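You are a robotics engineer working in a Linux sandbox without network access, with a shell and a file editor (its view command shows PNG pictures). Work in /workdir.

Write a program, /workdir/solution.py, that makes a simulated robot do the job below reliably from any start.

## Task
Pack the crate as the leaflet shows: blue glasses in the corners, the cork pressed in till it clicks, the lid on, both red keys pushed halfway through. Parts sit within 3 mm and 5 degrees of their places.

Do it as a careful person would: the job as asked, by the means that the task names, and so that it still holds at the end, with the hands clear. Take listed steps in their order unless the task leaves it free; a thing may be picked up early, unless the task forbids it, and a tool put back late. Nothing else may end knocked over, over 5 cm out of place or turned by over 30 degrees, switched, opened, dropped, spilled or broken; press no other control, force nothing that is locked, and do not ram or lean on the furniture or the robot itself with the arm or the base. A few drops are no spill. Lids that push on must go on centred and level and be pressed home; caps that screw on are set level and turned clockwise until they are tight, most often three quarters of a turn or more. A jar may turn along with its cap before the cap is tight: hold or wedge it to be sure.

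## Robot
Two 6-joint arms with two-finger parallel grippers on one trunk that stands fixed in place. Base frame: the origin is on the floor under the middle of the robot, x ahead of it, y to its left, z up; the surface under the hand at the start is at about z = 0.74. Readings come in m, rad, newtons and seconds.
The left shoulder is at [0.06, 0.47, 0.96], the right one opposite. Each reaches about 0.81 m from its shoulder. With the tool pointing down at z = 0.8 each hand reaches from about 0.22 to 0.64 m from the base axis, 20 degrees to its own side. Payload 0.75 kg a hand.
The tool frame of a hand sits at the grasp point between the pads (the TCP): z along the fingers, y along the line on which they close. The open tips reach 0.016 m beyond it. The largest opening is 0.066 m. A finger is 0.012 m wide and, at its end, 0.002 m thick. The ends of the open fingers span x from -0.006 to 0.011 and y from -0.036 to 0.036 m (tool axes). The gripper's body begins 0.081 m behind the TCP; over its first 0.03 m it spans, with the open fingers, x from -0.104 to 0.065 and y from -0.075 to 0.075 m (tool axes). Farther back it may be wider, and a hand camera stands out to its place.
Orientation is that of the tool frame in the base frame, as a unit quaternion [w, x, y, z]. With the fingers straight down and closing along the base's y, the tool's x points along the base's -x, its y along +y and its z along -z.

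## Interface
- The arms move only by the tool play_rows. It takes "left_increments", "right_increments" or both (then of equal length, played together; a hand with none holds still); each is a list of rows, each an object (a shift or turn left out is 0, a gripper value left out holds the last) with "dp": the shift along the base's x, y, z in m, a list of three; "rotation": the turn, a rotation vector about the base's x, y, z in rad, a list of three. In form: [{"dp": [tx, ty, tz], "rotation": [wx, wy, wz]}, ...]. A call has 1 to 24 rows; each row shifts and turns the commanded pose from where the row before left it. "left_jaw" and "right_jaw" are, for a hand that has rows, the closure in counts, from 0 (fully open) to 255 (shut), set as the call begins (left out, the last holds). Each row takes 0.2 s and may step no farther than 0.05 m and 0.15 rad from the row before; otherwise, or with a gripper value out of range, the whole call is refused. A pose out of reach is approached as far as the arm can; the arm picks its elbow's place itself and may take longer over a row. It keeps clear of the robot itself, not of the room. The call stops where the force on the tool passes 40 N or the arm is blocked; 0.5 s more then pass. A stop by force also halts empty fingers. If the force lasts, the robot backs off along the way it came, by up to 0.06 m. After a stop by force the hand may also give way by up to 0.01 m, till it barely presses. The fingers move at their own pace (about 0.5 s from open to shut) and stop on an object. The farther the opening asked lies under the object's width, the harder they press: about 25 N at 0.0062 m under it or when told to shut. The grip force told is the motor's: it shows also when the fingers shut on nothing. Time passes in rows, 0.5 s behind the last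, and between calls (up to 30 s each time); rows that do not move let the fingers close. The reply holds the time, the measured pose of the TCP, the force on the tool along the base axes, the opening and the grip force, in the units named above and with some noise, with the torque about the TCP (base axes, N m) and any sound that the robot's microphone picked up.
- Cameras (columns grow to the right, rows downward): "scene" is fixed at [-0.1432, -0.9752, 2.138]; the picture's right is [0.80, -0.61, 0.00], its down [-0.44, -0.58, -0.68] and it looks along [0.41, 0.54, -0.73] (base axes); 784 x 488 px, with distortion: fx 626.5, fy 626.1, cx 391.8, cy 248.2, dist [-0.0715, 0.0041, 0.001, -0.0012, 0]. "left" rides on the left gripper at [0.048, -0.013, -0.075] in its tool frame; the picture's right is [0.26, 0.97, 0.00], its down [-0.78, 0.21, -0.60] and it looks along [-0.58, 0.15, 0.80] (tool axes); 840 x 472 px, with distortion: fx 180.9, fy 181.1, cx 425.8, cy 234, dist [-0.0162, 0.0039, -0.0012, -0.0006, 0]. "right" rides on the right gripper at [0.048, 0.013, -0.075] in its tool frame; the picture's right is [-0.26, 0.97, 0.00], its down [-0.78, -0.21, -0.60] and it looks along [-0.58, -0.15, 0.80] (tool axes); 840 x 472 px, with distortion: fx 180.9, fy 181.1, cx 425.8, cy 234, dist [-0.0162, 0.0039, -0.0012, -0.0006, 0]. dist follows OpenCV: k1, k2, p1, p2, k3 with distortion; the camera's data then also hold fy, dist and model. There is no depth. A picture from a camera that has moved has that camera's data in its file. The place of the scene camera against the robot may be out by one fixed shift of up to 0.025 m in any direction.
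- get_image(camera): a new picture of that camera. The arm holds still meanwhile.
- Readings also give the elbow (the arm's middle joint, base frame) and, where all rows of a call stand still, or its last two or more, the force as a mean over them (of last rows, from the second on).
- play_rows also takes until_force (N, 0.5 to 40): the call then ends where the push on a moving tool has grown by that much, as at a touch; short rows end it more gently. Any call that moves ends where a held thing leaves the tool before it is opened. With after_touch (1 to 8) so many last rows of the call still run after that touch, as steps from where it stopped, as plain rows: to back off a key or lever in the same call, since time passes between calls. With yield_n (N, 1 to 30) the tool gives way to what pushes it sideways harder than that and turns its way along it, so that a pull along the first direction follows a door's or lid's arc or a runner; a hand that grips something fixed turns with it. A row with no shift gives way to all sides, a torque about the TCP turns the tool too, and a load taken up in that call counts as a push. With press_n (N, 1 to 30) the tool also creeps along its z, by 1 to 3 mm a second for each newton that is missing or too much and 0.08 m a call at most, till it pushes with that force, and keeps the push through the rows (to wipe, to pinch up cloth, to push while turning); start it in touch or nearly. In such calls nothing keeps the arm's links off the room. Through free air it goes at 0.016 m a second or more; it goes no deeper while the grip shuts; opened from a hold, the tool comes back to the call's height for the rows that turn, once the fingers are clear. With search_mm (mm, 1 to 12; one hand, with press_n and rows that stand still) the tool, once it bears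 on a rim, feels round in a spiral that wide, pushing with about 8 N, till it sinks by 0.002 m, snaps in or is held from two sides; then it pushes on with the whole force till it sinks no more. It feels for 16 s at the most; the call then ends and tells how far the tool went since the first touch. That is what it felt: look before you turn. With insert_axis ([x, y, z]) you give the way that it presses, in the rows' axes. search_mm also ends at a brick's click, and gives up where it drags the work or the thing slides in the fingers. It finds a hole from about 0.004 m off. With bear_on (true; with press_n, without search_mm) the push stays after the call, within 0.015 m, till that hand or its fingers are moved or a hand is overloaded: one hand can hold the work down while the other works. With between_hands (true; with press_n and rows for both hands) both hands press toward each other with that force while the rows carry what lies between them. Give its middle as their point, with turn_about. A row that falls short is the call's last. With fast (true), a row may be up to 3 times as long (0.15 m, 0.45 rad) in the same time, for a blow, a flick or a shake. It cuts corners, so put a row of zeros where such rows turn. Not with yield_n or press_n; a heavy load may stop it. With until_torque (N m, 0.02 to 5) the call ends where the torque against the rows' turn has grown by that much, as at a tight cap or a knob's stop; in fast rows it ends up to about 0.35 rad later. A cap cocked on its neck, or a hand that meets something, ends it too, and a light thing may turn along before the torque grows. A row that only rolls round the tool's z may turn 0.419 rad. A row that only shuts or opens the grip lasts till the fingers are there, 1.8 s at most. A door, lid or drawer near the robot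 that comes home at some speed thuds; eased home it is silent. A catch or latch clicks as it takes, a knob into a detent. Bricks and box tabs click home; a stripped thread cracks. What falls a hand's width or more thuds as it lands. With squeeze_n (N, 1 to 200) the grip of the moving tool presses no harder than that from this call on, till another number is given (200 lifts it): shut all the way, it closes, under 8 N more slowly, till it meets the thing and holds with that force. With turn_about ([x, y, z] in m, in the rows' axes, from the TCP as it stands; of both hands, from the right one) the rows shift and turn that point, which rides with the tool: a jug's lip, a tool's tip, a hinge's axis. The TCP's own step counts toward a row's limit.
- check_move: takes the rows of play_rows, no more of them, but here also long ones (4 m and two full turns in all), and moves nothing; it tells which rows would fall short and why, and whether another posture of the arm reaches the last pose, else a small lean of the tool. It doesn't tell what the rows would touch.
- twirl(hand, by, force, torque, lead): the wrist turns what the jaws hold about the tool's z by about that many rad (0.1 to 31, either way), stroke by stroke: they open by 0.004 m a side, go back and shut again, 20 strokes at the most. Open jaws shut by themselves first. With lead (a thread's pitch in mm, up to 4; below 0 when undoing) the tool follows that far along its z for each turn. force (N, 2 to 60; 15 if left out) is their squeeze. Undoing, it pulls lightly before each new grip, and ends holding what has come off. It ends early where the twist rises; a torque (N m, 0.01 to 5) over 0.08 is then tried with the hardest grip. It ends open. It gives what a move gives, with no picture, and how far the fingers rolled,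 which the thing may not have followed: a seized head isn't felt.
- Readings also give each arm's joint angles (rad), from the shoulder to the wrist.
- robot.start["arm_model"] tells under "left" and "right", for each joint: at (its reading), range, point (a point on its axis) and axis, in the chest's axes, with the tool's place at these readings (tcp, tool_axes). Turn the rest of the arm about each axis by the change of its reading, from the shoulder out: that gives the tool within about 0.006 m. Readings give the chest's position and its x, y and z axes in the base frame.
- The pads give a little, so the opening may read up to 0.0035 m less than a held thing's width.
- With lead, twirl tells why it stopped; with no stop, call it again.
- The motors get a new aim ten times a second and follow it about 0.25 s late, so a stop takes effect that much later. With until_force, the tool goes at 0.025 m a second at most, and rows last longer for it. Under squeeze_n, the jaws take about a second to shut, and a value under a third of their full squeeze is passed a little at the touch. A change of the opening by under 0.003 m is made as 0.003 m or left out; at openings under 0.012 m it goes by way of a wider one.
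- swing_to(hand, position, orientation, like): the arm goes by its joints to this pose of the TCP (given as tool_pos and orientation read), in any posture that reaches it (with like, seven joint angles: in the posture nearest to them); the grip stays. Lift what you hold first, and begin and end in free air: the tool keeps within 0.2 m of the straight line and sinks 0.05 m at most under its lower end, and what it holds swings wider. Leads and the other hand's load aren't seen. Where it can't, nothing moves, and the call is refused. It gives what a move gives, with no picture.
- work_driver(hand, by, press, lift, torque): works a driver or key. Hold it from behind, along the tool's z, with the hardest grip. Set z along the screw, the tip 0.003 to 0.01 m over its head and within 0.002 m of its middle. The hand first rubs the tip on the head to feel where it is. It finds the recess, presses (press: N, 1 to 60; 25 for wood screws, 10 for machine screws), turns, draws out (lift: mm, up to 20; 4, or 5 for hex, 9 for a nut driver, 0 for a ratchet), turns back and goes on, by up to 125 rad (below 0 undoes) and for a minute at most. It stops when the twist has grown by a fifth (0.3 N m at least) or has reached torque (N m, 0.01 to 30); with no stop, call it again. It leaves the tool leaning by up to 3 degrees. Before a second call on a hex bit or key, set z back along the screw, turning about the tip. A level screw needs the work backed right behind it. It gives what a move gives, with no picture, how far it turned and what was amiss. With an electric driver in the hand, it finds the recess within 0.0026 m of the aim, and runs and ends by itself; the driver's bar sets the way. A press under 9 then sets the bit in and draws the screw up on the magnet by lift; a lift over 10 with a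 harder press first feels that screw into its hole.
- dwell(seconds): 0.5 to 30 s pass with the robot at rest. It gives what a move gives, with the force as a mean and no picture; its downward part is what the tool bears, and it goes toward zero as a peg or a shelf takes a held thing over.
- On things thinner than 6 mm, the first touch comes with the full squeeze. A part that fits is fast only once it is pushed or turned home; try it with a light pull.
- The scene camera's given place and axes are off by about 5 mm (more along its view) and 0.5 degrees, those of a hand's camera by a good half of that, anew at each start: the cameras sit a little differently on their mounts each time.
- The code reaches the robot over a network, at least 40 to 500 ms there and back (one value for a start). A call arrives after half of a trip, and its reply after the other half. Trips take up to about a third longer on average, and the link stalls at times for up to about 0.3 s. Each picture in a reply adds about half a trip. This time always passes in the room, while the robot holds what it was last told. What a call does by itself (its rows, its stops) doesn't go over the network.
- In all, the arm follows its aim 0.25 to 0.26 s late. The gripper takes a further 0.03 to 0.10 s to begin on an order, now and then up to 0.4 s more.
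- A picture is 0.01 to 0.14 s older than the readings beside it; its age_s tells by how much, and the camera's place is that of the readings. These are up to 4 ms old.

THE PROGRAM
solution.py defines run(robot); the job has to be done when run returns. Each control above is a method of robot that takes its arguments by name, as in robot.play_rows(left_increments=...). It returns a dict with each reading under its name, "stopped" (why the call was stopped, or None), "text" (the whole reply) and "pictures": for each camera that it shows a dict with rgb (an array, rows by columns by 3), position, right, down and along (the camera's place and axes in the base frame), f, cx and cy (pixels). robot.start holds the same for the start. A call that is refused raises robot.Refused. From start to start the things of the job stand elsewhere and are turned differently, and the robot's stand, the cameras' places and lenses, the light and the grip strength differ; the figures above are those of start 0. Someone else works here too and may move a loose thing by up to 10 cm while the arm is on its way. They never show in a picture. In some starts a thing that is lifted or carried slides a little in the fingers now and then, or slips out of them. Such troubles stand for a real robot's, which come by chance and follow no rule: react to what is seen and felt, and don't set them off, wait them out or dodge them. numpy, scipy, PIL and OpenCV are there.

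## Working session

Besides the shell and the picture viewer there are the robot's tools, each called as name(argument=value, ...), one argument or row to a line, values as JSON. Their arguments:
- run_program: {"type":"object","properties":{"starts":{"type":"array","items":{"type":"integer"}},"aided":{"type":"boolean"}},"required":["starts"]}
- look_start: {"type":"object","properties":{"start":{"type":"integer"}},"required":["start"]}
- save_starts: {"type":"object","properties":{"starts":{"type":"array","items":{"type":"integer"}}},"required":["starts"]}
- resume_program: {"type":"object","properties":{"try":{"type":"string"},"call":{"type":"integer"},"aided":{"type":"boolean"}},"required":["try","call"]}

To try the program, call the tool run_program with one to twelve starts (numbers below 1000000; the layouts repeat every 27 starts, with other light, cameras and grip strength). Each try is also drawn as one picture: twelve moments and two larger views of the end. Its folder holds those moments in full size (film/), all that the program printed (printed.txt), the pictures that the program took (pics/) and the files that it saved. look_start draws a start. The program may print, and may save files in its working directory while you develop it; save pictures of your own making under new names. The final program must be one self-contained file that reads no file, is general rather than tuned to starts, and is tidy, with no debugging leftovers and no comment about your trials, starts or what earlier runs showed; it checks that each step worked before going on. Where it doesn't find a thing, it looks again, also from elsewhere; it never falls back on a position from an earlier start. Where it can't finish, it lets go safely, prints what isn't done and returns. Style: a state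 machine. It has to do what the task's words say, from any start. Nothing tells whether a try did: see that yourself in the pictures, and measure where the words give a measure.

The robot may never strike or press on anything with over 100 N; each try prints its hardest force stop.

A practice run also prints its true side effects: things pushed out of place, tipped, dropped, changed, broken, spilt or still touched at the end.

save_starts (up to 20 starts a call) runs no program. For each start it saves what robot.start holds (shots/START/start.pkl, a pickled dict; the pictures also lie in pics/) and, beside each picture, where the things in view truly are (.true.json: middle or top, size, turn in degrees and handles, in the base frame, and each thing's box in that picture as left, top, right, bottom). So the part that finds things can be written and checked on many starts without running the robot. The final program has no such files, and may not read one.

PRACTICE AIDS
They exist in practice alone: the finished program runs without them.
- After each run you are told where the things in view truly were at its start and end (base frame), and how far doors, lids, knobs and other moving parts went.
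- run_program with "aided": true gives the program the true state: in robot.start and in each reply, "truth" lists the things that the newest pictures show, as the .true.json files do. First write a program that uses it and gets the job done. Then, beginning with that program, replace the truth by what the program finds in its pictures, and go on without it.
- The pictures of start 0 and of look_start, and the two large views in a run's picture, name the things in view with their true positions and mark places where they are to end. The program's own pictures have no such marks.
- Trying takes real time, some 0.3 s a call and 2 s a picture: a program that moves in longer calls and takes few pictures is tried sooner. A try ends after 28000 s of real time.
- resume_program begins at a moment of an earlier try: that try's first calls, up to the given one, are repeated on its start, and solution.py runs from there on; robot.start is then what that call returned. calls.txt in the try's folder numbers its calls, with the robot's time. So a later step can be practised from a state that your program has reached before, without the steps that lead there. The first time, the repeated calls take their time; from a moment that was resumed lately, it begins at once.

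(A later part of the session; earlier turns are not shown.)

```bash
cd /workdir && cat src/a_head.py src/b_shape.py src/c_view.py
```

```text
"""Packs the crate of the cordial set as its leaflet shows."""
from collections import namedtuple
from functools import cached_property, lru_cache
from itertools import product

import cv2
import numpy as np
from scipy.optimize import least_squares
from scipy.spatial import ConvexHull, cKDTree
from scipy.spatial.transform import Rotation

MM = 1e-3
DEG = np.pi / 180
TABLE = 0.74
HANDS = ("left", "right")
EX, EY, EZ = np.eye(3)


class Trouble(Exception):
    """A step did not work; the state machine decides what follows."""


# ---------------------------------------------------------------- geometry


def turn(vector):
    """Rotation matrix of a rotation vector."""
    return cv2.Rodrigues(np.asarray(vector, float))[0]


def turn_of(matrix):
    """Rotation vector of a rotation matrix."""
    return Rotation.from_matrix(matrix[:3, :3]).as_rotvec()


def frame(position=(0, 0, 0), rotation=None):
    pose = np.eye(4)
    pose[:3, 3] = position
    if rotation is not None:
        pose[:3, :3] = rotation
    return pose


def flat(x, y, z=TABLE, yaw=0.0):
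    """Pose of an upright thing."""
    return frame((x, y, z), turn(yaw * EZ))


def inverse(pose):
    back = pose[:3, :3].T
    return frame(-back @ pose[:3, 3], back)


def apply(pose, points):
    return np.asarray(points) @ pose[:3, :3].T + pose[:3, 3]


def nudge(step):
    """Pose of six numbers: a shift and a rotation vector."""
    return frame(step[:3], turn(step[3:6]))


def shifted(pose, shift):
    return frame(pose[:3, 3] + shift, pose[:3, :3])


def difference(pose, other):
    """Shift and turn, in the outer axes, that lead from `other` to `pose`."""
    return np.r_[pose[:3, 3] - other[:3, 3], turn_of(pose[:3, :3] @ other[:3, :3].T)]


def stepped(pose, step):
    """The pose after a shift and a turn about its own origin, in the outer axes."""
    return frame(pose[:3, 3] + step[:3], turn(step[3:6]) @ pose[:3, :3])


def yaw_of(pose):
    return np.arctan2(pose[1, 0], pose[0, 0])


def tilt_of(pose):
    return np.arccos(np.clip(pose[2, 2], -1, 1))


def wrap(angle, period=2 * np.pi):
    return (angle + period / 2) % period - period / 2


def unit(vector):
    return vector / np.maximum(np.linalg.norm(vector, axis=-1, keepdims=True), 1e-12)


def size(vector):
    return float(np.linalg.norm(vector))
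# ---------------------------------------------------------------- shapes


def box(xs, ys, zs):
    return np.array(list(product(xs, ys, zs)), float)


def loop(points):
    return [(a, b) for a, b in zip(points, [*points[1:], points[0]])]


def rectangle(x, y, z, centre=(0, 0)):
    return [(centre[0] + a * x, centre[1] + b * y, z) for a, b in ((1, 1), (-1, 1), (-1, -1), (1, -1))]


def circle(radius, z, count=24):
    angles = np.arange(count) * 2 * np.pi / count
    return np.c_[radius * np.cos(angles), radius * np.sin(angles), np.full(count, z)]


def stack(*loops):
    """The edges of a solid through loops with equally many corners."""
    return [edge for points in loops for edge in loop(points)] + [pair for a, b in zip(loops, loops[1:]) for pair in zip(a, b)]


class Shape:
    """A rigid thing, given in millimetres: convex solids, and the edges that show in a picture."""

    def __init__(self, solids, edges=(), opaque=True):
        self.corners = [np.array(solid, float) * MM for solid in solids]
        self.hulls = [ConvexHull(corners) for corners in self.corners]
        faces = [np.unique(hull.equations.round(7), axis=0) for hull in self.hulls]
        most = max(len(f) for f in faces)
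        self.faces = np.array([f[np.arange(most) % len(f)] for f in faces])
        self.edges = np.array(edges, float).reshape(-1, 2, 3) * MM
        self.opaque = opaque
        self.vertices = np.concatenate(self.corners)
        self.low, self.high = self.vertices.min(0), self.vertices.max(0)
        self.middle = (self.low + self.high) / 2
        self.radius = np.linalg.norm(self.vertices - self.middle, axis=1).max()

    def outline(self, eye):
        """The edges to look for from a point of view."""
        return self.edges

    def hides(self, eye, points, margin):
        """Which of the points are out of sight behind the solids, grown by the margin."""
        normals, offsets = self.faces[..., :3], self.faces[..., 3]
        start = normals @ eye + offsets - margin
        slope = ((points - eye) @ normals.reshape(-1, 3).T).reshape(len(points), *start.shape)
        crossing = -start / np.where(np.abs(slope) < 1e-12, 1e-12, slope)
        entry = np.where(slope < 0, crossing, 0).max(2).clip(0)
        leave = np.where(slope >= 0, crossing, 1).min(2).clip(max=1)
        return (entry < leave).any(1)

    def distance(self, points):
        """A lower bound of each point's distance from the solids; negative inside."""
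        heights = (points @ self.faces[..., :3].reshape(-1, 3).T).reshape(len(points), *self.faces.shape[:2])
        return (heights + self.faces[..., 3]).max(2).min(1)

    @cached_property
    def wire(self):
        """Points every few millimetres along the creases of the solids."""
        points = [self.vertices]
        for hull in self.hulls:
            for face, (corners, beside) in enumerate(zip(hull.simplices, hull.neighbors)):
                for k, other in enumerate(beside):
                    if other > face and hull.equations[face, :3] @ hull.equations[other, :3] < 0.99:
                        a, b = hull.points[np.delete(corners, k)]
                        points.append(np.linspace(a, b, int(size(b - a) / (5 * MM)) + 2)[1:-1])
        points = np.concatenate(points)
        return points[np.unique((points / (2 * MM)).round(), axis=0, return_index=True)[1]]

    @cached_property
    def cloud(self):
        """Points spread through the solids, and points spread round them."""
        random = np.random.default_rng(0)
        inner = random.uniform(self.low, self.high, (3000, 3))
        rim = 4 * MM + 0.15 * self.radius
        outer = random.uniform(self.low - rim, self.high + rim, (600, 3))
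        return inner[self.distance(inner) < -0.5 * MM][:70], outer[self.distance(outer) > 0]


class Round(Shape):
    """A thing turned on a lathe: runs of (radius, height) that each make a convex solid, and rings."""

    def __init__(self, runs, rings, opaque=True):
        solids = [np.concatenate([circle(*point, 12) for point in run]) for run in runs]
        super().__init__(solids, [edge for ring in rings for edge in loop(circle(*ring))], opaque)
        self.flanks = np.array([pair for run in runs for pair in zip(run, run[1:])], float) * MM

    def outline(self, eye):
        radii, heights = self.flanks[..., 0], self.flanks[..., 1]
        taper = (radii[:, 1] - radii[:, 0]) / (heights[:, 1] - heights[:, 0])
        cosine = (radii[:, 0] + taper * (eye[2] - heights[:, 0])) / max(size(eye[:2]), 1e-6)
        radii = radii * (abs(cosine) < 1)[:, None]
        sides = []
        for sign in (-1, 1):
            angle = (np.arctan2(eye[1], eye[0]) + sign * np.arccos(cosine.clip(-1, 1)))[:, None]
            sides.append(np.dstack([radii * np.cos(angle), radii * np.sin(angle), np.where(radii > 0, heights, self.middle[2])]))
        return np.concatenate([self.edges, *sides])
# ---------------------------------------------------------------- pictures


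Tint = namedtuple("Tint", "hue width saturation value")


class View:
    """A picture with its lens. `pose` is the camera's place, as well as it is known."""

    def __init__(self, data):
        self.rgb = np.asarray(data["rgb"])
        self.focal = np.array([data["f"], data.get("fy", data["f"])], float)
        self.centre = np.array([data["cx"], data["cy"]], float)
        self.lens = np.array(data.get("dist", np.zeros(5)), float)
        u, _, v = np.linalg.svd(np.array([data["right"], data["down"], data["along"]], float).T)
        self.pose = frame(data["position"], u @ v)
        self.limits = np.array(self.rgb.shape[1::-1]) - 1
        self.colour = self._balanced()
        self.screens = []
        self._fields = {}

    def _balanced(self):
        """The picture scaled so that the room's grey is neutral and 0.5 bright."""
        colour = self.rgb.astype(np.float32)
        few = colour[::6, ::6].reshape(-1, 3)
        grey = np.ones(3)
        for spread in (0.3, 0.2, 0.12):
            scaled = few / grey * grey.mean()
            top = scaled.max(1) + 1
            plain = scaled[top - scaled.min(1) < spread * top]
            if len(plain) > 50:
                light = plain.sum(1)
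                low, high = np.percentile(light, (60, 90))
                grey = plain[(light >= low) & (light <= high)].mean(0) * grey / grey.mean()
        return cv2.GaussianBlur(colour * (0.5 / grey).astype(np.float32), (0, 0), 0.6)

    def project(self, points):
        """Pixels of points given in the camera's axes."""
        depth = np.maximum(points[..., 2], 1e-4)
        x, y = (points[..., 0] / depth).clip(-4, 4), (points[..., 1] / depth).clip(-4, 4)
        k1, k2, p1, p2, k3 = self.lens.tolist()
        r2 = x * x + y * y
        radial = 1 + r2 * (k1 + r2 * (k2 + r2 * k3))
        u = x * radial + 2 * p1 * x * y + p2 * (r2 + 2 * x * x)
        v = y * radial + p1 * (r2 + 2 * y * y) + 2 * p2 * x * y
        return np.stack([u * float(self.focal[0]) + float(self.centre[0]), v * float(self.focal[1]) + float(self.centre[1])], -1)

    def pixels(self, points):
        """Pixels of points given in the room's axes."""
        return self.project(apply(inverse(self.pose), points))

    def rays(self, pixels):
        """Lines of sight in the camera's axes."""
        matrix = np.array([[self.focal[0], 0, self.centre[0]], [0, self.focal[1], self.centre[1]], [0, 0, 1]])
        pixels = np.asarray(pixels, float).reshape(-1, 1, 2)
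        plain = cv2.undistortPointsIter(pixels, matrix, self.lens, None, None, (3, 30, 1e-8))[:, 0]
        return np.c_[plain, np.ones(len(plain))]

    def on_level(self, pixels, height):
        """Where lines of sight meet a level plane."""
        rays = self.rays(pixels) @ self.pose[:3, :3].T
        return self.pose[:3, 3] + rays * (height - self.pose[2, 3]) / np.minimum(rays[:, 2:], -1e-6)

    def shows(self, points, others=()):
        """Which points, in the camera's axes, lie in the picture and not behind the hands or other shapes."""
        pixels = self.project(points)
        good = (points[:, 2] > 0.01) & (pixels >= 3).all(1) & (pixels <= self.limits - 3).all(1)
        for shapes, margin in ((self.screens, 1.2 * MM), (others, -0.25 * MM)):
            for shape, pose in shapes:
                back = inverse(pose)
                good[good] = ~shape.hides(back[:3, 3], apply(back, points[good]), margin)
        return good

    def sample(self, pixels, image=None):
        """Colours at an array of rows by columns of pixels."""
        pixels = pixels.astype(np.float32)
        image = self.colour if image is None else image
        return cv2.remap(image, pixels[..., 0], pixels[..., 1], cv2.INTER_LINEAR, borderMode=cv2.BORDER_REPLICATE)

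    def stain(self, tint):
        """How much each pixel has a tint, from 0 to 1."""
        if tint not in self._fields:
            if "hsv" not in self._fields:
                self._fields["hsv"] = cv2.cvtColor(self.colour, cv2.COLOR_RGB2HSV)
            hue, saturation, value = np.moveaxis(self._fields["hsv"], 2, 0)
            match = np.minimum.reduce([(tint.width - abs(wrap(hue - tint.hue, 360))) / (0.4 * tint.width),
                                       (saturation - tint.saturation) / 0.12, (value - tint.value) / 0.04])
            self._fields[tint] = (match + 0.5).clip(0, 1).astype(np.float32)
        return self._fields[tint]

    def grain(self, blur):
        """The direction of the picture's edges as a doubled angle, blurred."""
        if 0 not in self._fields:
            level = self.colour.mean(2, keepdims=True) + 0.12
            dx = cv2.Sobel(self.colour, -1, 1, 0, scale=1 / 8) / level
            dy = cv2.Sobel(self.colour, -1, 0, 1, scale=1 / 8) / level
            xx, yy, xy = (dx * dx).sum(2), (dy * dy).sum(2), (dx * dy).sum(2)
            self._fields[0] = np.dstack([xx - yy, 2 * xy]) / (xx + yy + 0.05**2)[..., None]
        if blur not in self._fields:
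            self._fields[blur] = cv2.GaussianBlur(self._fields[0], (0, 0), blur) * max(1.0, 0.8 * blur)
        return self._fields[blur]


class Trace:
    """Points along the visible edges of a shape in one view, and the picture's edges near them."""

    def __init__(self, view, shape, seen, others=(), spacing=5.0):
        """`seen` is the shape's pose in the camera's axes; `others` are shapes with such poses."""
        self.view, self.shape = view, shape
        eye = inverse(seen)[:3, 3]
        edges = shape.outline(eye)
        lengths = np.linalg.norm(edges[:, 1] - edges[:, 0], axis=1)
        ranges = np.linalg.norm(edges.mean(1) - eye, axis=1)
        counts = np.clip(np.round(lengths / ranges * view.focal[0] / spacing), lengths > 0, 40).astype(int)
        index = np.repeat(np.arange(len(edges)), counts)
        share = np.concatenate([(np.arange(n) + 0.5) / n for n in counts])
        points = edges[index, 0] + share[:, None] * (edges[index, 1] - edges[index, 0])
        good = view.shows(apply(seen, points), others)
        if shape.opaque:
            good[good] = ~shape.hides(eye, points[good], -0.25 * MM)
        self.index, self.share, self.points = index[good], share[good], points[good]
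        self.ahead = self.points + 0.5 * MM * unit(edges[self.index, 1] - edges[self.index, 0])
        self.count = len(self.points)

    def locate(self, seen):
        self.origin = self.view.project(apply(seen, self.points))
        self.tangent = unit(self.view.project(apply(seen, self.ahead)) - self.origin)
        self.normal = self.tangent[:, ::-1] * (1, -1)

    def scores(self, poses, blur):
        """How well the picture's edges run along the points, for many poses at once."""
        pixels = self.view.project(spread_out(poses, np.r_[self.points, self.ahead]))
        origin = pixels[:, :self.count]
        along = unit(pixels[:, self.count:] - origin)
        grain = self.view.sample(origin, self.view.grain(blur))
        match = grain[..., 0] * (along[..., 1] ** 2 - along[..., 0] ** 2) - grain[..., 1] * 2 * along[..., 0] * along[..., 1]
        return (match.clip(-0.2, 0.8) * ((origin > 0) & (origin < self.view.limits)).all(2)).mean(1)

    def search(self, seen, reach):
        """Finds the steps of colour that lie across each point, within reach."""
        self.locate(seen)
        offsets = np.arange(-reach - 1.5, reach + 1.6, 0.5)
        line = self.origin[:, None] + offsets[:, None] * self.normal[:, None]
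        profile = sum(self.view.sample(line + k * self.tangent[:, None]) for k in (-1.5, -0.5, 0.5, 1.5)) / 4
        slope = np.linalg.norm(profile[:, 2:] - profile[:, :-2], axis=2)
        before, here, after = slope[:, :-2], slope[:, 1:-1], slope[:, 2:]
        strength = here / (profile[:, 2:-2].mean(2) + 0.12)
        strength = np.where((here >= before) & (here > after), strength**2 / (strength**2 + 0.07**2), 0)
        spots = offsets[2:-2] + 0.25 * (before - after) / np.minimum(before - 2 * here + after, -1e-9)
        best = np.argsort(-strength, axis=1)[:, :6]
        self.spots = np.take_along_axis(spots, best, 1).clip(-reach - 1, reach + 1)
        self.strength = np.take_along_axis(strength, best, 1)
        self.strength[self.strength < 0.08] = 0
        self.weight = np.ones(self.count)
        for a, b in cKDTree(self.origin).query_pairs(3.5):
            gap = abs((self.origin[a] - self.origin[b]) @ self.normal[a])
            if self.index[a] != self.index[b] and 0.4 < gap < 2.2 and abs(self.tangent[a] @ self.tangent[b]) > 0.9:
                self.weight[[a, b]] = 0.15

    def offsets(self, seen):
        return ((self.view.project(apply(seen, self.points)) - self.origin) * self.normal).sum(1)

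    def pull(self, offsets, width):
        """For each point, how far the likely step lies from it, and how sure that is."""
        gaps = self.spots - offsets[:, None]
        odds = self.strength * np.exp(-0.5 * (gaps / width) ** 2)
        total = odds.sum(1)
        return (odds * gaps).sum(1) / (total + 1e-9), self.weight * total / (total + 0.15)


class Patch:
    """Points that should have a shape's tint in one view, and points round it that should not."""

    def __init__(self, view, shape, tint, seen, others=()):
        self.view, self.image = view, view.stain(tint)
        inner, outer = shape.cloud
        eye = inverse(seen)[:3, 3]
        outer = outer[~shape.hides(eye, eye + 3 * (outer - eye), 0.006 * size(eye))][:70]
        self.inner, self.outer = (points[view.shows(apply(seen, points), others)] for points in (inner, outer))
        self.share = len(self.inner) / len(inner)

    def means(self, poses):
        """The mean tint inside and outside, for many poses at once."""
        return [self.view.sample(self.view.project(spread_out(poses, points)), self.image).mean(1)
                if len(points) > 3 else np.zeros(len(poses)) for points in (self.inner, self.outer)]


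def spread_out(poses, points):
    """The points under each of many poses."""
    return (points @ poses[:, :3, :3].transpose(0, 2, 1) + poses[:, None, :3, 3]).astype(np.float32)


def hunt(sights, spread, tint=None, count=500):
    """Searches for the six numbers x at which shapes best match pictures; gives a few, best first.

    A sight is (view, shape, outer, inner, others): the shape's pose in the camera's axes is outer x inner.
    """
    random = np.random.default_rng(count)
    traces = [(Trace(view, shape, outer @ inner, others, 9.0), outer, inner) for view, shape, outer, inner, others in sights]
    traces = [entry for entry in traces if entry[0].count >= 3]
    patches = [(Patch(view, shape, tint, outer @ inner, others), outer, inner) for view, shape, outer, inner, others in sights if tint]
    steps = random.normal(size=(2 * count, 6)) * spread
    steps[0] = 0
    for blur, shrink, colour in ((4, 0.35, 0.6), (2.5, 0.17, 0.4), (1.6, 0.08, 0.3), (1.1, 0, 0.2)):
        moves = np.tile(np.eye(4), (len(steps), 1, 1))
        moves[:, :3, :3], moves[:, :3, 3] = Rotation.from_rotvec(steps[:, 3:]).as_matrix(), steps[:, :3]
        score = -0.002 * ((steps / spread) ** 2).sum(1)
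        for trace, outer, inner in traces:
            score += trace.scores(outer @ moves @ inner, blur) * trace.count / sum(t.count for t, _, _ in traces)
        for patch, outer, inner in patches:
            inside, outside = patch.means(outer @ moves @ inner)
            score += colour * (inside - 0.7 * outside) * patch.share / (sum(p.share for p, _, _ in patches) + 1e-6)
        best = steps[np.argsort(-score)[:count // 20]]
        steps = np.r_[best, best[random.integers(len(best), size=count)] + random.normal(size=(count, 6)) * spread * shrink]
    return best


class Fit:
    """Fits numbers, each with a prior spread about zero, so that shapes lie on a picture's edges.

    `scene(x)` lists (view, shape, pose in that camera's axes, other shapes that may hide it).
    """

    def __init__(self, scene, spread, start=None):
        self.scene, self.spread = scene, np.array(spread, float)
        self.x = np.zeros(len(self.spread)) if start is None else np.array(start, float)
        self.support, self.count, self.supports = 0.0, 0, []
        self.covariance = np.diag(self.spread**2)

    def refine(self, reaches=(6, 3)):
        for reach in reaches:
            parts = self.scene(self.x)
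            traces = [Trace(view, shape, seen, others) for view, shape, seen, others in parts]
            used = [k for k, trace in enumerate(traces) if trace.count >= 3]
            if not used:
                self.support, self.count, self.supports = 0.0, 0, [0.0] * len(parts)
                return self
            for k in used:
                traces[k].search(parts[k][2], reach)

            def offsets(x):
                now = self.scene(x)
                return [traces[k].offsets(now[k][2]) for k in used]

            base = np.concatenate(offsets(self.x))
            slopes = np.array([(np.concatenate(offsets(self.x + step)) - base) * 100 for step in np.diag(self.spread) / 100]).T
            for width in np.geomspace(max(reach / 2, 0.8), max(reach / 8, 0.6), 7):
                pulls = [traces[k].pull(offset, width) for k, offset in zip(used, offsets(self.x))]
                gaps, weights = (np.concatenate(part) for part in zip(*pulls))
                weighted = slopes.T * weights / (1.5 * width) ** 2
                normal = weighted @ slopes + np.eye(len(self.x))
                self.x = self.x + self.spread * np.linalg.solve(normal, weighted @ gaps - self.x / self.spread)
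        self.covariance = np.linalg.inv(normal) * np.outer(self.spread, self.spread)
        self.supports = [0.0] * len(parts)
        for k, (_, weight) in zip(used, pulls):
            self.supports[k] = weight.sum() / traces[k].weight.sum()
        self.traces, self.count = traces, len(weights)
        self.support = weights.sum() / sum(traces[k].weight.sum() for k in used)
        return self
```

```bash
cd /workdir && cat src/d_models.py src/e_arm.py src/f_calib.py
```

```text
# ---------------------------------------------------------------- the things, in millimetres

FLOOR, WALL_TOP, POST_SHOULDER, LID_TOP, POST_TOP = 7.5, 51.0, 81.0, 89.0, 115.7
PITCH, TENON = 55.0, 94.5
BOARD, RAIL_TOP, RACK_SLOTS, TRAY = 8.0, 22.7, -11.6 + 34 * np.arange(4), 4.0


def crate_shape():
    """Origin under its middle; the posts stand on its y axis."""
    wall, chamfer, hole = WALL_TOP, POST_TOP - 4.2, 106.3
    solids = [box((-90, 90), (-90, 90), (0, FLOOR))]
    edges = stack(rectangle(90, 90, 0), rectangle(90, 90, wall)) + stack(rectangle(81, 81, FLOOR), rectangle(81, 81, wall))
    for a, b in product((-1, 1), repeat=2):
        for at in (b * PITCH / 2 - 1.9, b * PITCH / 2 + 1.9):
            edges += [((81 * a, at, 10), (81 * a, at, 46)), ((at, 81 * a, 10), (at, 81 * a, 46))]
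        near, far = (30 * a, 90 * b), (30 * a, 99 * b)
        edges += loop([(*far, 0), (*far, POST_SHOULDER), (*near, POST_SHOULDER), (*near, wall)])[:3]
        for y in (90 * b, 99 * b):
            edges += [((15 * a, y, POST_SHOULDER), (30 * a, y, POST_SHOULDER)), ((15 * a, y, POST_SHOULDER), (15 * a, y, chamfer))]
    for b in (-1, 1):
        post, top = (90 * b, 99 * b), rectangle(13, 2.5, POST_TOP, (0, TENON * b))
        solids += [box((-90, 90), (81 * b, 90 * b), (0, wall)), box((81 * b, 90 * b), (-90, 90), (0, wall)),
                   box((-30, 30), post, (0, POST_SHOULDER)), box((-15, 15), post, (0, LID_TOP)),
                   box((-15, -6.4), post, (0, chamfer)), box((6.4, 15), post, (0, chamfer)),
                   [*box((-15, 15), post, (hole, chamfer)), *top]]
        edges += loop(top) + [((-30, 99 * b, 0), (30, 99 * b, 0))]
        for y in post:
            edges += loop([(-6.4, y, LID_TOP), (6.4, y, LID_TOP), (6.4, y, hole), (-6.4, y, hole)]) + [((-15, y, chamfer), (15, y, chamfer))]
    return Shape(solids, edges)


def divider_shape(slots_up):
    """Origin under its middle; it runs along its y axis."""
    half = [(23.8, 42), (25.7, 35), (25.7, 20.5), (29.3, 20.5), (29.3, 35), (31.2, 42), (81.5, 42), (84, 35), (84, 7), (81.5, 0)]
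    profile = [(y, z if slots_up else 42 - z) for y, z in half + [(-y, z) for y, z in half[::-1]]]
    faces = [[(x, y, z) for y, z in profile] for x in (-1.5, 1.5)]
    return Shape([faces[0] + faces[1]], loop(faces[0]) + loop(faces[1]))


def rack_shape():
    """Origin under the middle of its board; the rails run along its y axis."""
    solids, edges = [box((-103.5, 103.5), (-109, 109), (0, BOARD))], stack(rectangle(103.5, 109, 0), rectangle(103.5, 109, BOARD))
    for x, b in product(RACK_SLOTS, (-1, 1)):
        solids.append(box((x + 2.4 * b, x + 8 * b), (-70, 70), (BOARD, RAIL_TOP)))
        edges += loop(rectangle(2.8, 70, RAIL_TOP, (x + 5.2 * b, 0))) + [((x + 8 * b, -70, BOARD), (x + 8 * b, 70, BOARD))]
    return Shape(solids, edges)


def lid_shape():
    """Origin under its middle; the slots lie on its y axis."""
    edges = stack(rectangle(90.2, 112.2, 0), rectangle(90.2, 112.2, 7.8)) + stack(rectangle(49.8, 8.8, 8), rectangle(49.6, 8.6, 33.6))
    for b in (-1, 1):
        edges += loop(rectangle(15.8, 5.2, 7.8, (0, TENON * b)))
    return Shape([box((-90, 90), (-112, 112), (0, 7.8)), box((-49.6, 49.6), (-8.6, 8.6), (0, 33.6))], edges)


def key_shape():
    """Origin at its middle; it runs along its y axis."""
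    loops = [[(a * x, y, b * z) for a, b in ((1, 1), (-1, 1), (-1, -1), (1, -1))]
             for x, y, z in ((4, -27, 6), (6, -20, 8), (6, 20, 8), (4, 27, 6))]
    return Shape([np.concatenate(loops)], stack(*loops))


def joined(parts):
    """One shape of several, each with a pose."""
    return Shape([apply(pose, corners) / MM for shape, pose in parts for corners in shape.corners],
                 np.concatenate([apply(pose, shape.edges) / MM for shape, pose in parts]))


CRATE, RACK, LID, KEY = crate_shape(), rack_shape(), lid_shape(), key_shape()
SLOTS_UP, SLOTS_DOWN = divider_shape(True), divider_shape(False)
FLASK = Round([[(23.3, 0), (23.3, 34.5), (12.4, 46)], [(12.4, 46), (12.4, 57.2)]], [(23.3, 0), (23.3, 34.5), (12.4, 57.2), (9.4, 57.2)])
CORK = Round([[(8, 0), (8.8, 8)], [(12.4, 8), (12.4, 20)]], [(8, 0), (12.4, 8), (12.4, 20)])
GLASS = Round([[(17.1, 0), (20.7, 70)]], [(20.7, 70), (18.6, 70), (14.5, 7.8), (17.1, 0)], opaque=False)

FINGER_POINTS = np.array([
    (10.8, -0.3, 14.8), (-1.1, -0.4, 15.1), (-23.7, 5.7, -48.4), (8.5, 1.8, 14.7), (19.3, 24.2, -38.4), (2.3, 1.5, -2.5),
    (-16.6, 6.6, -56.0), (10.4, 5.6, -43.8), (15.0, 7.1, -56.0), (18.8, 7.8, -59.0), (18.8, 7.8, -70.4), (19.2, 25.9, -59.1),
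    (19.0, 26.1, -70.4), (-18.1, 7.1, -60.0), (-18.1, 7.0, -70.5), (12.0, 7.6, -62.3), (0.2, 7.4, -62.3), (-11.4, 7.2, -62.3)])
KNUCKLE = np.array([(24 + 6.5 * np.cos(a), y, -52.5 + 7 * np.sin(a)) for a in np.arange(10) * np.pi / 5 for y in (7, 26.5)])
BLADE = np.array([*box((-1.5, 11), (0, 2), (15.5,)), (21.5, 5, -38), (21.5, 25, -38), (-26, 6, -50), *box((-32,), (9, 26), (-52,)),
                  *box((-22, 21), (8, 26), (-72,))])
PAD = np.array([5, 0, 12]) * MM
HAND_BODY = Shape([box((-24, 18), (-76, 76), (-98, -70)), box((-42, 31), (-25, 25), (-145, -90)), box((18, 66), (-24, 24), (-94, -71)),
                   [*box((-112, -42), (-23, 23), (-140,)), (-112, 23, -100), (-112, -23, -100), *box((-100, -58), (-23, 23), (-94,))],
                   box((-36, 36), (-36, 36), (-225, -145))])


def both_fingers(points, opening):
    """The points of the finger on the +y side, and their mirror image, at an opening in metres."""
    points = np.asarray(points, float) + (0, opening / MM / 2, 0)
    return [points, points * (1, -1, 1)]


def finger_marks(points=FINGER_POINTS):
    """The fingers' edges and screw holes that their own camera sees."""
    edges = [points[[a, b]] for a, b in ((0, 1), (1, 2), (3, 4), (5, 6), (5, 7), (6, 8), (9, 10), (11, 12), (13, 14))]
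    return edges + [edge for centre in points[15:] for edge in loop(centre + circle(1.15, 0, 6)[:, [0, 2, 1]])]


@lru_cache(maxsize=None)
def fingers(millimetres):
    """Both fingers at an opening, as solids."""
    return Shape(both_fingers(BLADE, millimetres * MM) + both_fingers(KNUCKLE, millimetres * MM))


def marked_fingers(opening, points=FINGER_POINTS):
    """Both fingers at an opening, with the marks by which the camera's mounting is measured."""
    solids = both_fingers(KNUCKLE * (0.95, 1, 1), opening) + both_fingers(box((-17, 19), (8.6, 25), (-70, -60)), opening)
    return Shape(solids, np.concatenate(both_fingers(finger_marks(points), opening)))
# ---------------------------------------------------------------- arms

UPPER_ARM, ELBOW_OFFSET, FOREARM, WRIST = 0.30594, 0.1974, 0.3, 0.1997
JOINT_LOW = np.array([-3.0, -1.7, 0.3, -2.6, 0.3, -2.9])
JOINT_HIGH = np.array([3.0, 1.17, 3.0, 2.6, 2.1, 2.9])
TURNABOUT = np.array([1, 1, 3, 2, 2, 2]) * MM
FULL_OPENING = 0.066


def about_z(angle):
    c, s = np.cos(angle), np.sin(angle)
    return np.array([[c, -s, 0], [s, c, 0], [0, 0, 1]])


def about_y(angle):
    c, s = np.cos(angle), np.sin(angle)
    return np.array([[c, 0, s], [0, 1, 0], [-s, 0, c]])


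def pointing(heading, lean=0.0, roll=0.0):
    """Tool axes: fingers down, leaning towards the heading, then rolled about themselves."""
    return about_z(heading) @ about_y(np.pi - lean) @ about_z(roll)


class Arm:
    """One arm. It takes and gives true poses; the motors' readings and soft joints stay inside."""

    def __init__(self, robot, hand):
        self.robot, self.hand = robot, hand
        self.side = 1 if hand == "left" else -1
        self.shoulder = np.array([0.06, 0.47 * self.side, 0.96])
        self.signs = np.array([-1, 1, 1, -1, 1, -1]) if hand == "left" else np.ones(6)
        self.errors = np.zeros(9)
        axes = np.array([[0.256 * self.side, 0.96666, 0], [-0.7759, 0.20527 * self.side, -0.5965], [-0.5765, 0.1531 * self.side, 0.8026]])
        self.mount = frame((0.048, -0.013 * self.side, -0.075), turn(turn_of(axes.T)))
        self.learnt = np.zeros((2, 6))
        self.slack = np.zeros(6)
        self.aim = None
        self.held = None
        self._read(robot.start)

    # -- kinematics

    def _forward(self, joints):
        waist = about_z(joints[0])
        forearm = waist @ about_y(joints[1] + joints[2])
        axes = forearm @ about_z(joints[3]) @ about_y(joints[4]) @ about_z(joints[5])
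        upper = waist @ about_y(joints[1] + ELBOW_OFFSET)[:, 2]
        return frame(self.shoulder + UPPER_ARM * upper + FOREARM * forearm[:, 2] + WRIST * axes[:, 2], axes)

    def _jacobian(self, joints, point=(0, 0, 0)):
        here = self._forward(joints) @ frame(point)
        return np.array([difference(self._forward(joints + step) @ frame(point), here) for step in np.eye(6) * 1e-5]).T / 1e-5

    def pose_at(self, joints, errors=None):
        """The tool's true pose at these readings; `errors` are joint offsets and the stand's shift."""
        errors = self.errors if errors is None else errors
        return shifted(self._forward(joints + errors[:6]), errors[6:])

    @property
    def pose(self):
        return self.pose_at(self.joints)

    def stretch(self, pose):
        """Distance from the shoulder to the wrist."""
        return size(pose[:3, 3] - WRIST * pose[:3, 2] - self.shoulder - self.errors[6:])

    def solve(self, pose, reach=0.603):
        """The readings at which the tool truly has this pose, or None."""
        wrist = pose[:3, 3] - WRIST * pose[:3, 2] - self.shoulder - self.errors[6:]
        span = size(wrist)
        if not 0.12 < span < reach:
            return None
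        waist, slope = np.arctan2(wrist[1], wrist[0]), np.arccos(wrist[2] / span)
        upper = slope - np.arccos((UPPER_ARM**2 + span**2 - FOREARM**2) / (2 * UPPER_ARM * span)) - ELBOW_OFFSET
        fore = slope + np.arccos((FOREARM**2 + span**2 - UPPER_ARM**2) / (2 * FOREARM * span))
        rest = (about_z(waist) @ about_y(fore)).T @ pose[:3, :3]
        angles = np.arctan2(rest[1, 2], rest[0, 2]), np.arccos(np.clip(rest[2, 2], -1, 1)), np.arctan2(rest[2, 1], -rest[2, 0])
        joints = np.array([waist, upper, fore - upper, *angles]) - self.errors[:6]
        return joints if (joints > JOINT_LOW).all() and (joints < JOINT_HIGH).all() else None

    def heading(self, point):
        return np.arctan2(point[1] - self.shoulder[1], point[0] - self.shoulder[0])

    # -- soft joints

    def _read(self, reply):
        joints = np.delete(reply[self.hand + "_joint angles"], 2) * self.signs
        miss = reply[self.hand + "_tool_pos"] - self._forward(joints)[:3, 3]
        self.joints = joints + np.linalg.pinv(self._jacobian(joints)[:3], 0.05) @ miss
        self.opening = reply[self.hand + "_grip_width"]
        self.force = np.array(reply[self.hand + "_force"])
        self.reply = reply

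    def _lag(self, joints, slack):
        """How far the aim must lead each joint; `slack` is -1 or 1 for a joint that moves that way."""
        forearm = FOREARM * np.sin(joints[1] + joints[2])
        wrist = UPPER_ARM * np.sin(joints[1] + ELBOW_OFFSET) + forearm
        back = np.array([-2.7, -3.6 - 85 * wrist, -6.6 - 25 * forearm, -2.5, -5, -3]) * MM + self.learnt[0]
        ahead = np.array([2.9, 8 - 25 * wrist, 1, 2.3, 1, 3.2]) * MM + self.learnt[1]
        return (back + ahead) / 2 + slack * (ahead - back) / 2

    def _send(self, aims, **options):
        """Plays the aims as rows, split where one would be too long."""
        rows = []
        for aim in aims:
            step = difference(self._forward(aim), self._forward(self.aim))
            count = int(max(size(step[:3]) / 0.049, size(step[3:]) / 0.147)) + 1
            rows += [{"dp": (step[:3] / count).tolist(), "rotation": (step[3:] / count).tolist()}] * count
            self.aim = aim
        for first in range(0, len(rows), 24):
            self._read(self.robot.play_rows(**{self.hand + "_increments": rows[first:first + 24]}, **options))
            if self.reply["stopped"]:
                self.slack = np.zeros(6)
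                self.aim = self.joints + self._lag(self.joints, self.slack)
                raise Trouble(f"the {self.hand} arm was stopped: {self.reply['stopped']}")

    def follow(self, path, free=True):
        """Goes along a list of readings, leading each joint by its lag."""
        before, aims, travel = self.joints, [], np.zeros(6)
        extra = self.aim - before - self._lag(before, self.slack)
        for joints in path:
            step = joints - before
            travel = np.where(step * travel < 0, 0, travel) + step
            slack = (self.slack + step / TURNABOUT).clip(-1, 1)
            if not aims and abs(slack - self.slack)[1] > 0.7:
                aims += [before + self._lag(before, 0.85 * slack) + extra] * 2
            extra = extra * np.exp(-abs(step) / 0.04)
            self.slack, before = slack, joints
            aims.append(joints + self._lag(joints, slack) + extra)
        self._send(aims + aims[-1:])
        if free and abs(travel[1]) > 0.05:
            self.learnt[int(travel[1] > 0), 1] += 0.4 * np.clip(path[-1][1] - self.joints[1], -0.02, 0.02)

    def line(self, pose, pace=0.015, free=True):
        """Moves the tool straight to a pose, by `pace` a row."""
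        here = self.pose
        step = difference(pose, here)
        count = int(max(size(step[:3]) / pace, size(step[3:]) / (5 * pace))) + 1
        path = [self.solve(stepped(here, step * (k + 1) / count), 0.6055) for k in range(count)]
        if any(joints is None for joints in path):
            raise Trouble(f"the {self.hand} arm cannot go straight there")
        self.follow(path, free)

    def sweep(self, start, goal):
        """Readings on the way between two sets of them, eased at both ends."""
        step = difference(self.pose_at(goal), self.pose_at(start))
        count = int(max(size(step[:3]) / 0.028, size(step[3:]) / 0.1, size(goal - start) / 0.13)) + 2
        share = np.arange(1, count + 1) / count
        return list(start + np.outer(share - np.sin(2 * np.pi * share) / 14, goal - start))

    def settle(self, pose, point=(0, 0, 0), across=0.7 * MM, height=2.5 * MM):
        """Creeps onto a nearby pose, judged at a point of the tool; the wrist makes up for the sticky big joints."""
        weights = np.array([1, 1, 0.5, 0.02, 0.02, 0.09])
        for _ in range(5):
            miss = difference(pose @ frame(point), self.pose @ frame(point))
            rough = size(miss[:2]) > 4 * MM or abs(miss[2]) > height or size(miss[3:]) > 1.7 * DEG
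            if not rough and size(miss[:2]) < across and abs(miss[5]) < 0.4 * DEG:
                return
            slopes = self._jacobian(self.joints + self.errors[:6], point) * weights[:, None]
            used = np.array([True, rough, rough, True, True, True])
            miss[2] *= rough
            slopes[2] *= 1 if rough else 0.2
            for least in (2.5 * MM, 1.5 * MM, 0):
                chosen = slopes * used
                step = np.linalg.solve(chosen.T @ chosen + 0.015**2 * np.eye(6), chosen.T @ (miss * weights))
                used &= abs(step) >= min(least, abs(step).max())
            slack = np.where(used, np.sign(step), self.slack)
            aim = self.aim + step + 0.9 * (self._lag(self.joints, slack) - self._lag(self.joints, self.slack))
            self.slack = slack
            self._send([aim] * 3)

    def swing(self, pose):
        """Lets the robot swing the arm through free air, which also makes its aim known."""
        joints = self.solve(pose)
        aim = self._forward(joints)
        quaternion = np.roll(Rotation.from_matrix(aim[:3, :3]).as_quat(), 1)
        like = np.insert(joints * self.signs, 2, 0)
        self._read(self.robot.swing_to(hand=self.hand, position=aim[:3, 3].tolist(), orientation=quaternion.tolist(), like=like.tolist()))
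        self.aim, self.slack = joints, np.zeros(6)

    def jaws(self, opening):
        counts = int(np.clip(round(255 * (1 - opening / FULL_OPENING)), 0, 255))
        self._send([self.aim] * 4, **{self.hand + "_jaw": counts})

    # -- camera

    def look(self):
        return self.place_view(View(self.robot.get_image(camera=self.hand)["pictures"][self.hand]), self.joints, self.opening)

    def place_view(self, view, joints, opening):
        """Gives a view its camera's pose, as far as the arm's errors are known by now."""
        view.arm, view.joints, view.opening = self, joints, opening
        view.pose = self.pose_at(joints) @ self.mount
        view.screens = [(fingers(round(opening / MM)), inverse(self.mount))]
        return view
# ---------------------------------------------------------------- calibration

Sighting = namedtuple("Sighting", "arm joints seen root landmark")


def refit(sights, spread, starts, reaches=(6, 3, 2.5)):
    """The best edge fit of a hunt's sights from several starting points."""
    def scene(x):
        return [(view, shape, outer @ nudge(x) @ inner, others) for view, shape, outer, inner, others in sights]
    fits = [Fit(scene, spread, start).refine(reaches[:-1]) for start in starts]
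    return max(fits, key=lambda fit: fit.support).refine(reaches[-1:])


def measure_mount(arm, views):
    """Finds where the camera truly sits on the gripper, from the fingers in its pictures."""
    shape = marked_fingers(arm.opening)
    for view in views:
        view.screens = []
    sights = [(view, shape, inverse(arm.mount), np.eye(4), ()) for view in views]
    spread = np.r_[[3 * MM] * 3, [0.25 * DEG] * 3]
    fit = refit(sights, spread, hunt(sights, spread)[[0, 4, 12]])
    if fit.support > 0.45:
        lopsided = np.array([0.25 * MM, -0.35 * MM * arm.side, 0, -0.05 * DEG * arm.side, -0.2 * DEG, 0])
        arm.mount = nudge(lopsided) @ inverse(nudge(fit.x)) @ arm.mount
    return fit


class Calibration:
    """Finds both arms' joint offsets from their pictures of things that stand level and still."""

    SPREAD = np.r_[np.array([1, 1, 1, 4, 4, 4]) * DEG, [10 * MM] * 3]

    def __init__(self, arms):
        self.arms, self.sightings, self.landmarks = arms, [], []

    def landmark(self, pose):
        """Enters a thing whose height is known, and gives its number."""
        self.landmarks.append(pose)
        return len(self.landmarks) - 1

    def locate(self, view, shape, pose, spread, tint=None, others=()):
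        """A sighting's numbers: the shape's pose in the camera's axes, and the root of its weight."""
        pivot = inverse(view.arm.mount)
        sights = [(view, shape, pivot, inverse(view.pose @ pivot) @ pose, others)]
        fit = refit(sights, 2 * spread + np.r_[[4 * MM] * 3, [2 * DEG] * 3], hunt(sights, spread, tint)[[0, 8]])
        floor = np.diag(np.r_[[0.4 * MM] * 3, [0.1 * DEG] * 3] ** 2)
        root = np.linalg.cholesky(np.linalg.inv(fit.covariance + floor)).T
        return nudge(fit.x) @ sights[0][3], root, fit

    def add(self, view, landmark, seen, root):
        self.sightings.append(Sighting(view.arm, view.joints, seen, root, landmark))

    def solve(self):
        arms = list(self.arms)

        def places(x):
            return [stepped(pose, [*step[:2], 0, 0, 0, step[2]]) for pose, step in zip(self.landmarks, x[18:].reshape(-1, 3))]

        def misses(x):
            poses = places(x)
            errors = {arm: x[9 * k:9 * k + 9] for k, arm in enumerate(arms)}
            gaps = [s.root @ difference(inverse(s.arm.pose_at(s.joints, errors[s.arm])) @ poses[s.landmark] @ inverse(s.seen), np.eye(4))
                    for s in self.sightings]
            return np.r_[np.ravel(gaps), x[:18] / np.tile(self.SPREAD, 2), x[18:]]

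        start = np.r_[arms[0].errors, arms[1].errors, np.zeros(3 * len(self.landmarks))]
        result = least_squares(misses, start, x_scale=0.01, loss="soft_l1", f_scale=2.0, max_nfev=15)
        self.landmarks = places(result.x)
        for k, arm in enumerate(arms):
            arm.errors = result.x[9 * k:9 * k + 9]
        return np.linalg.norm(result.fun[:6 * len(self.sightings)].reshape(-1, 6), axis=1)
```

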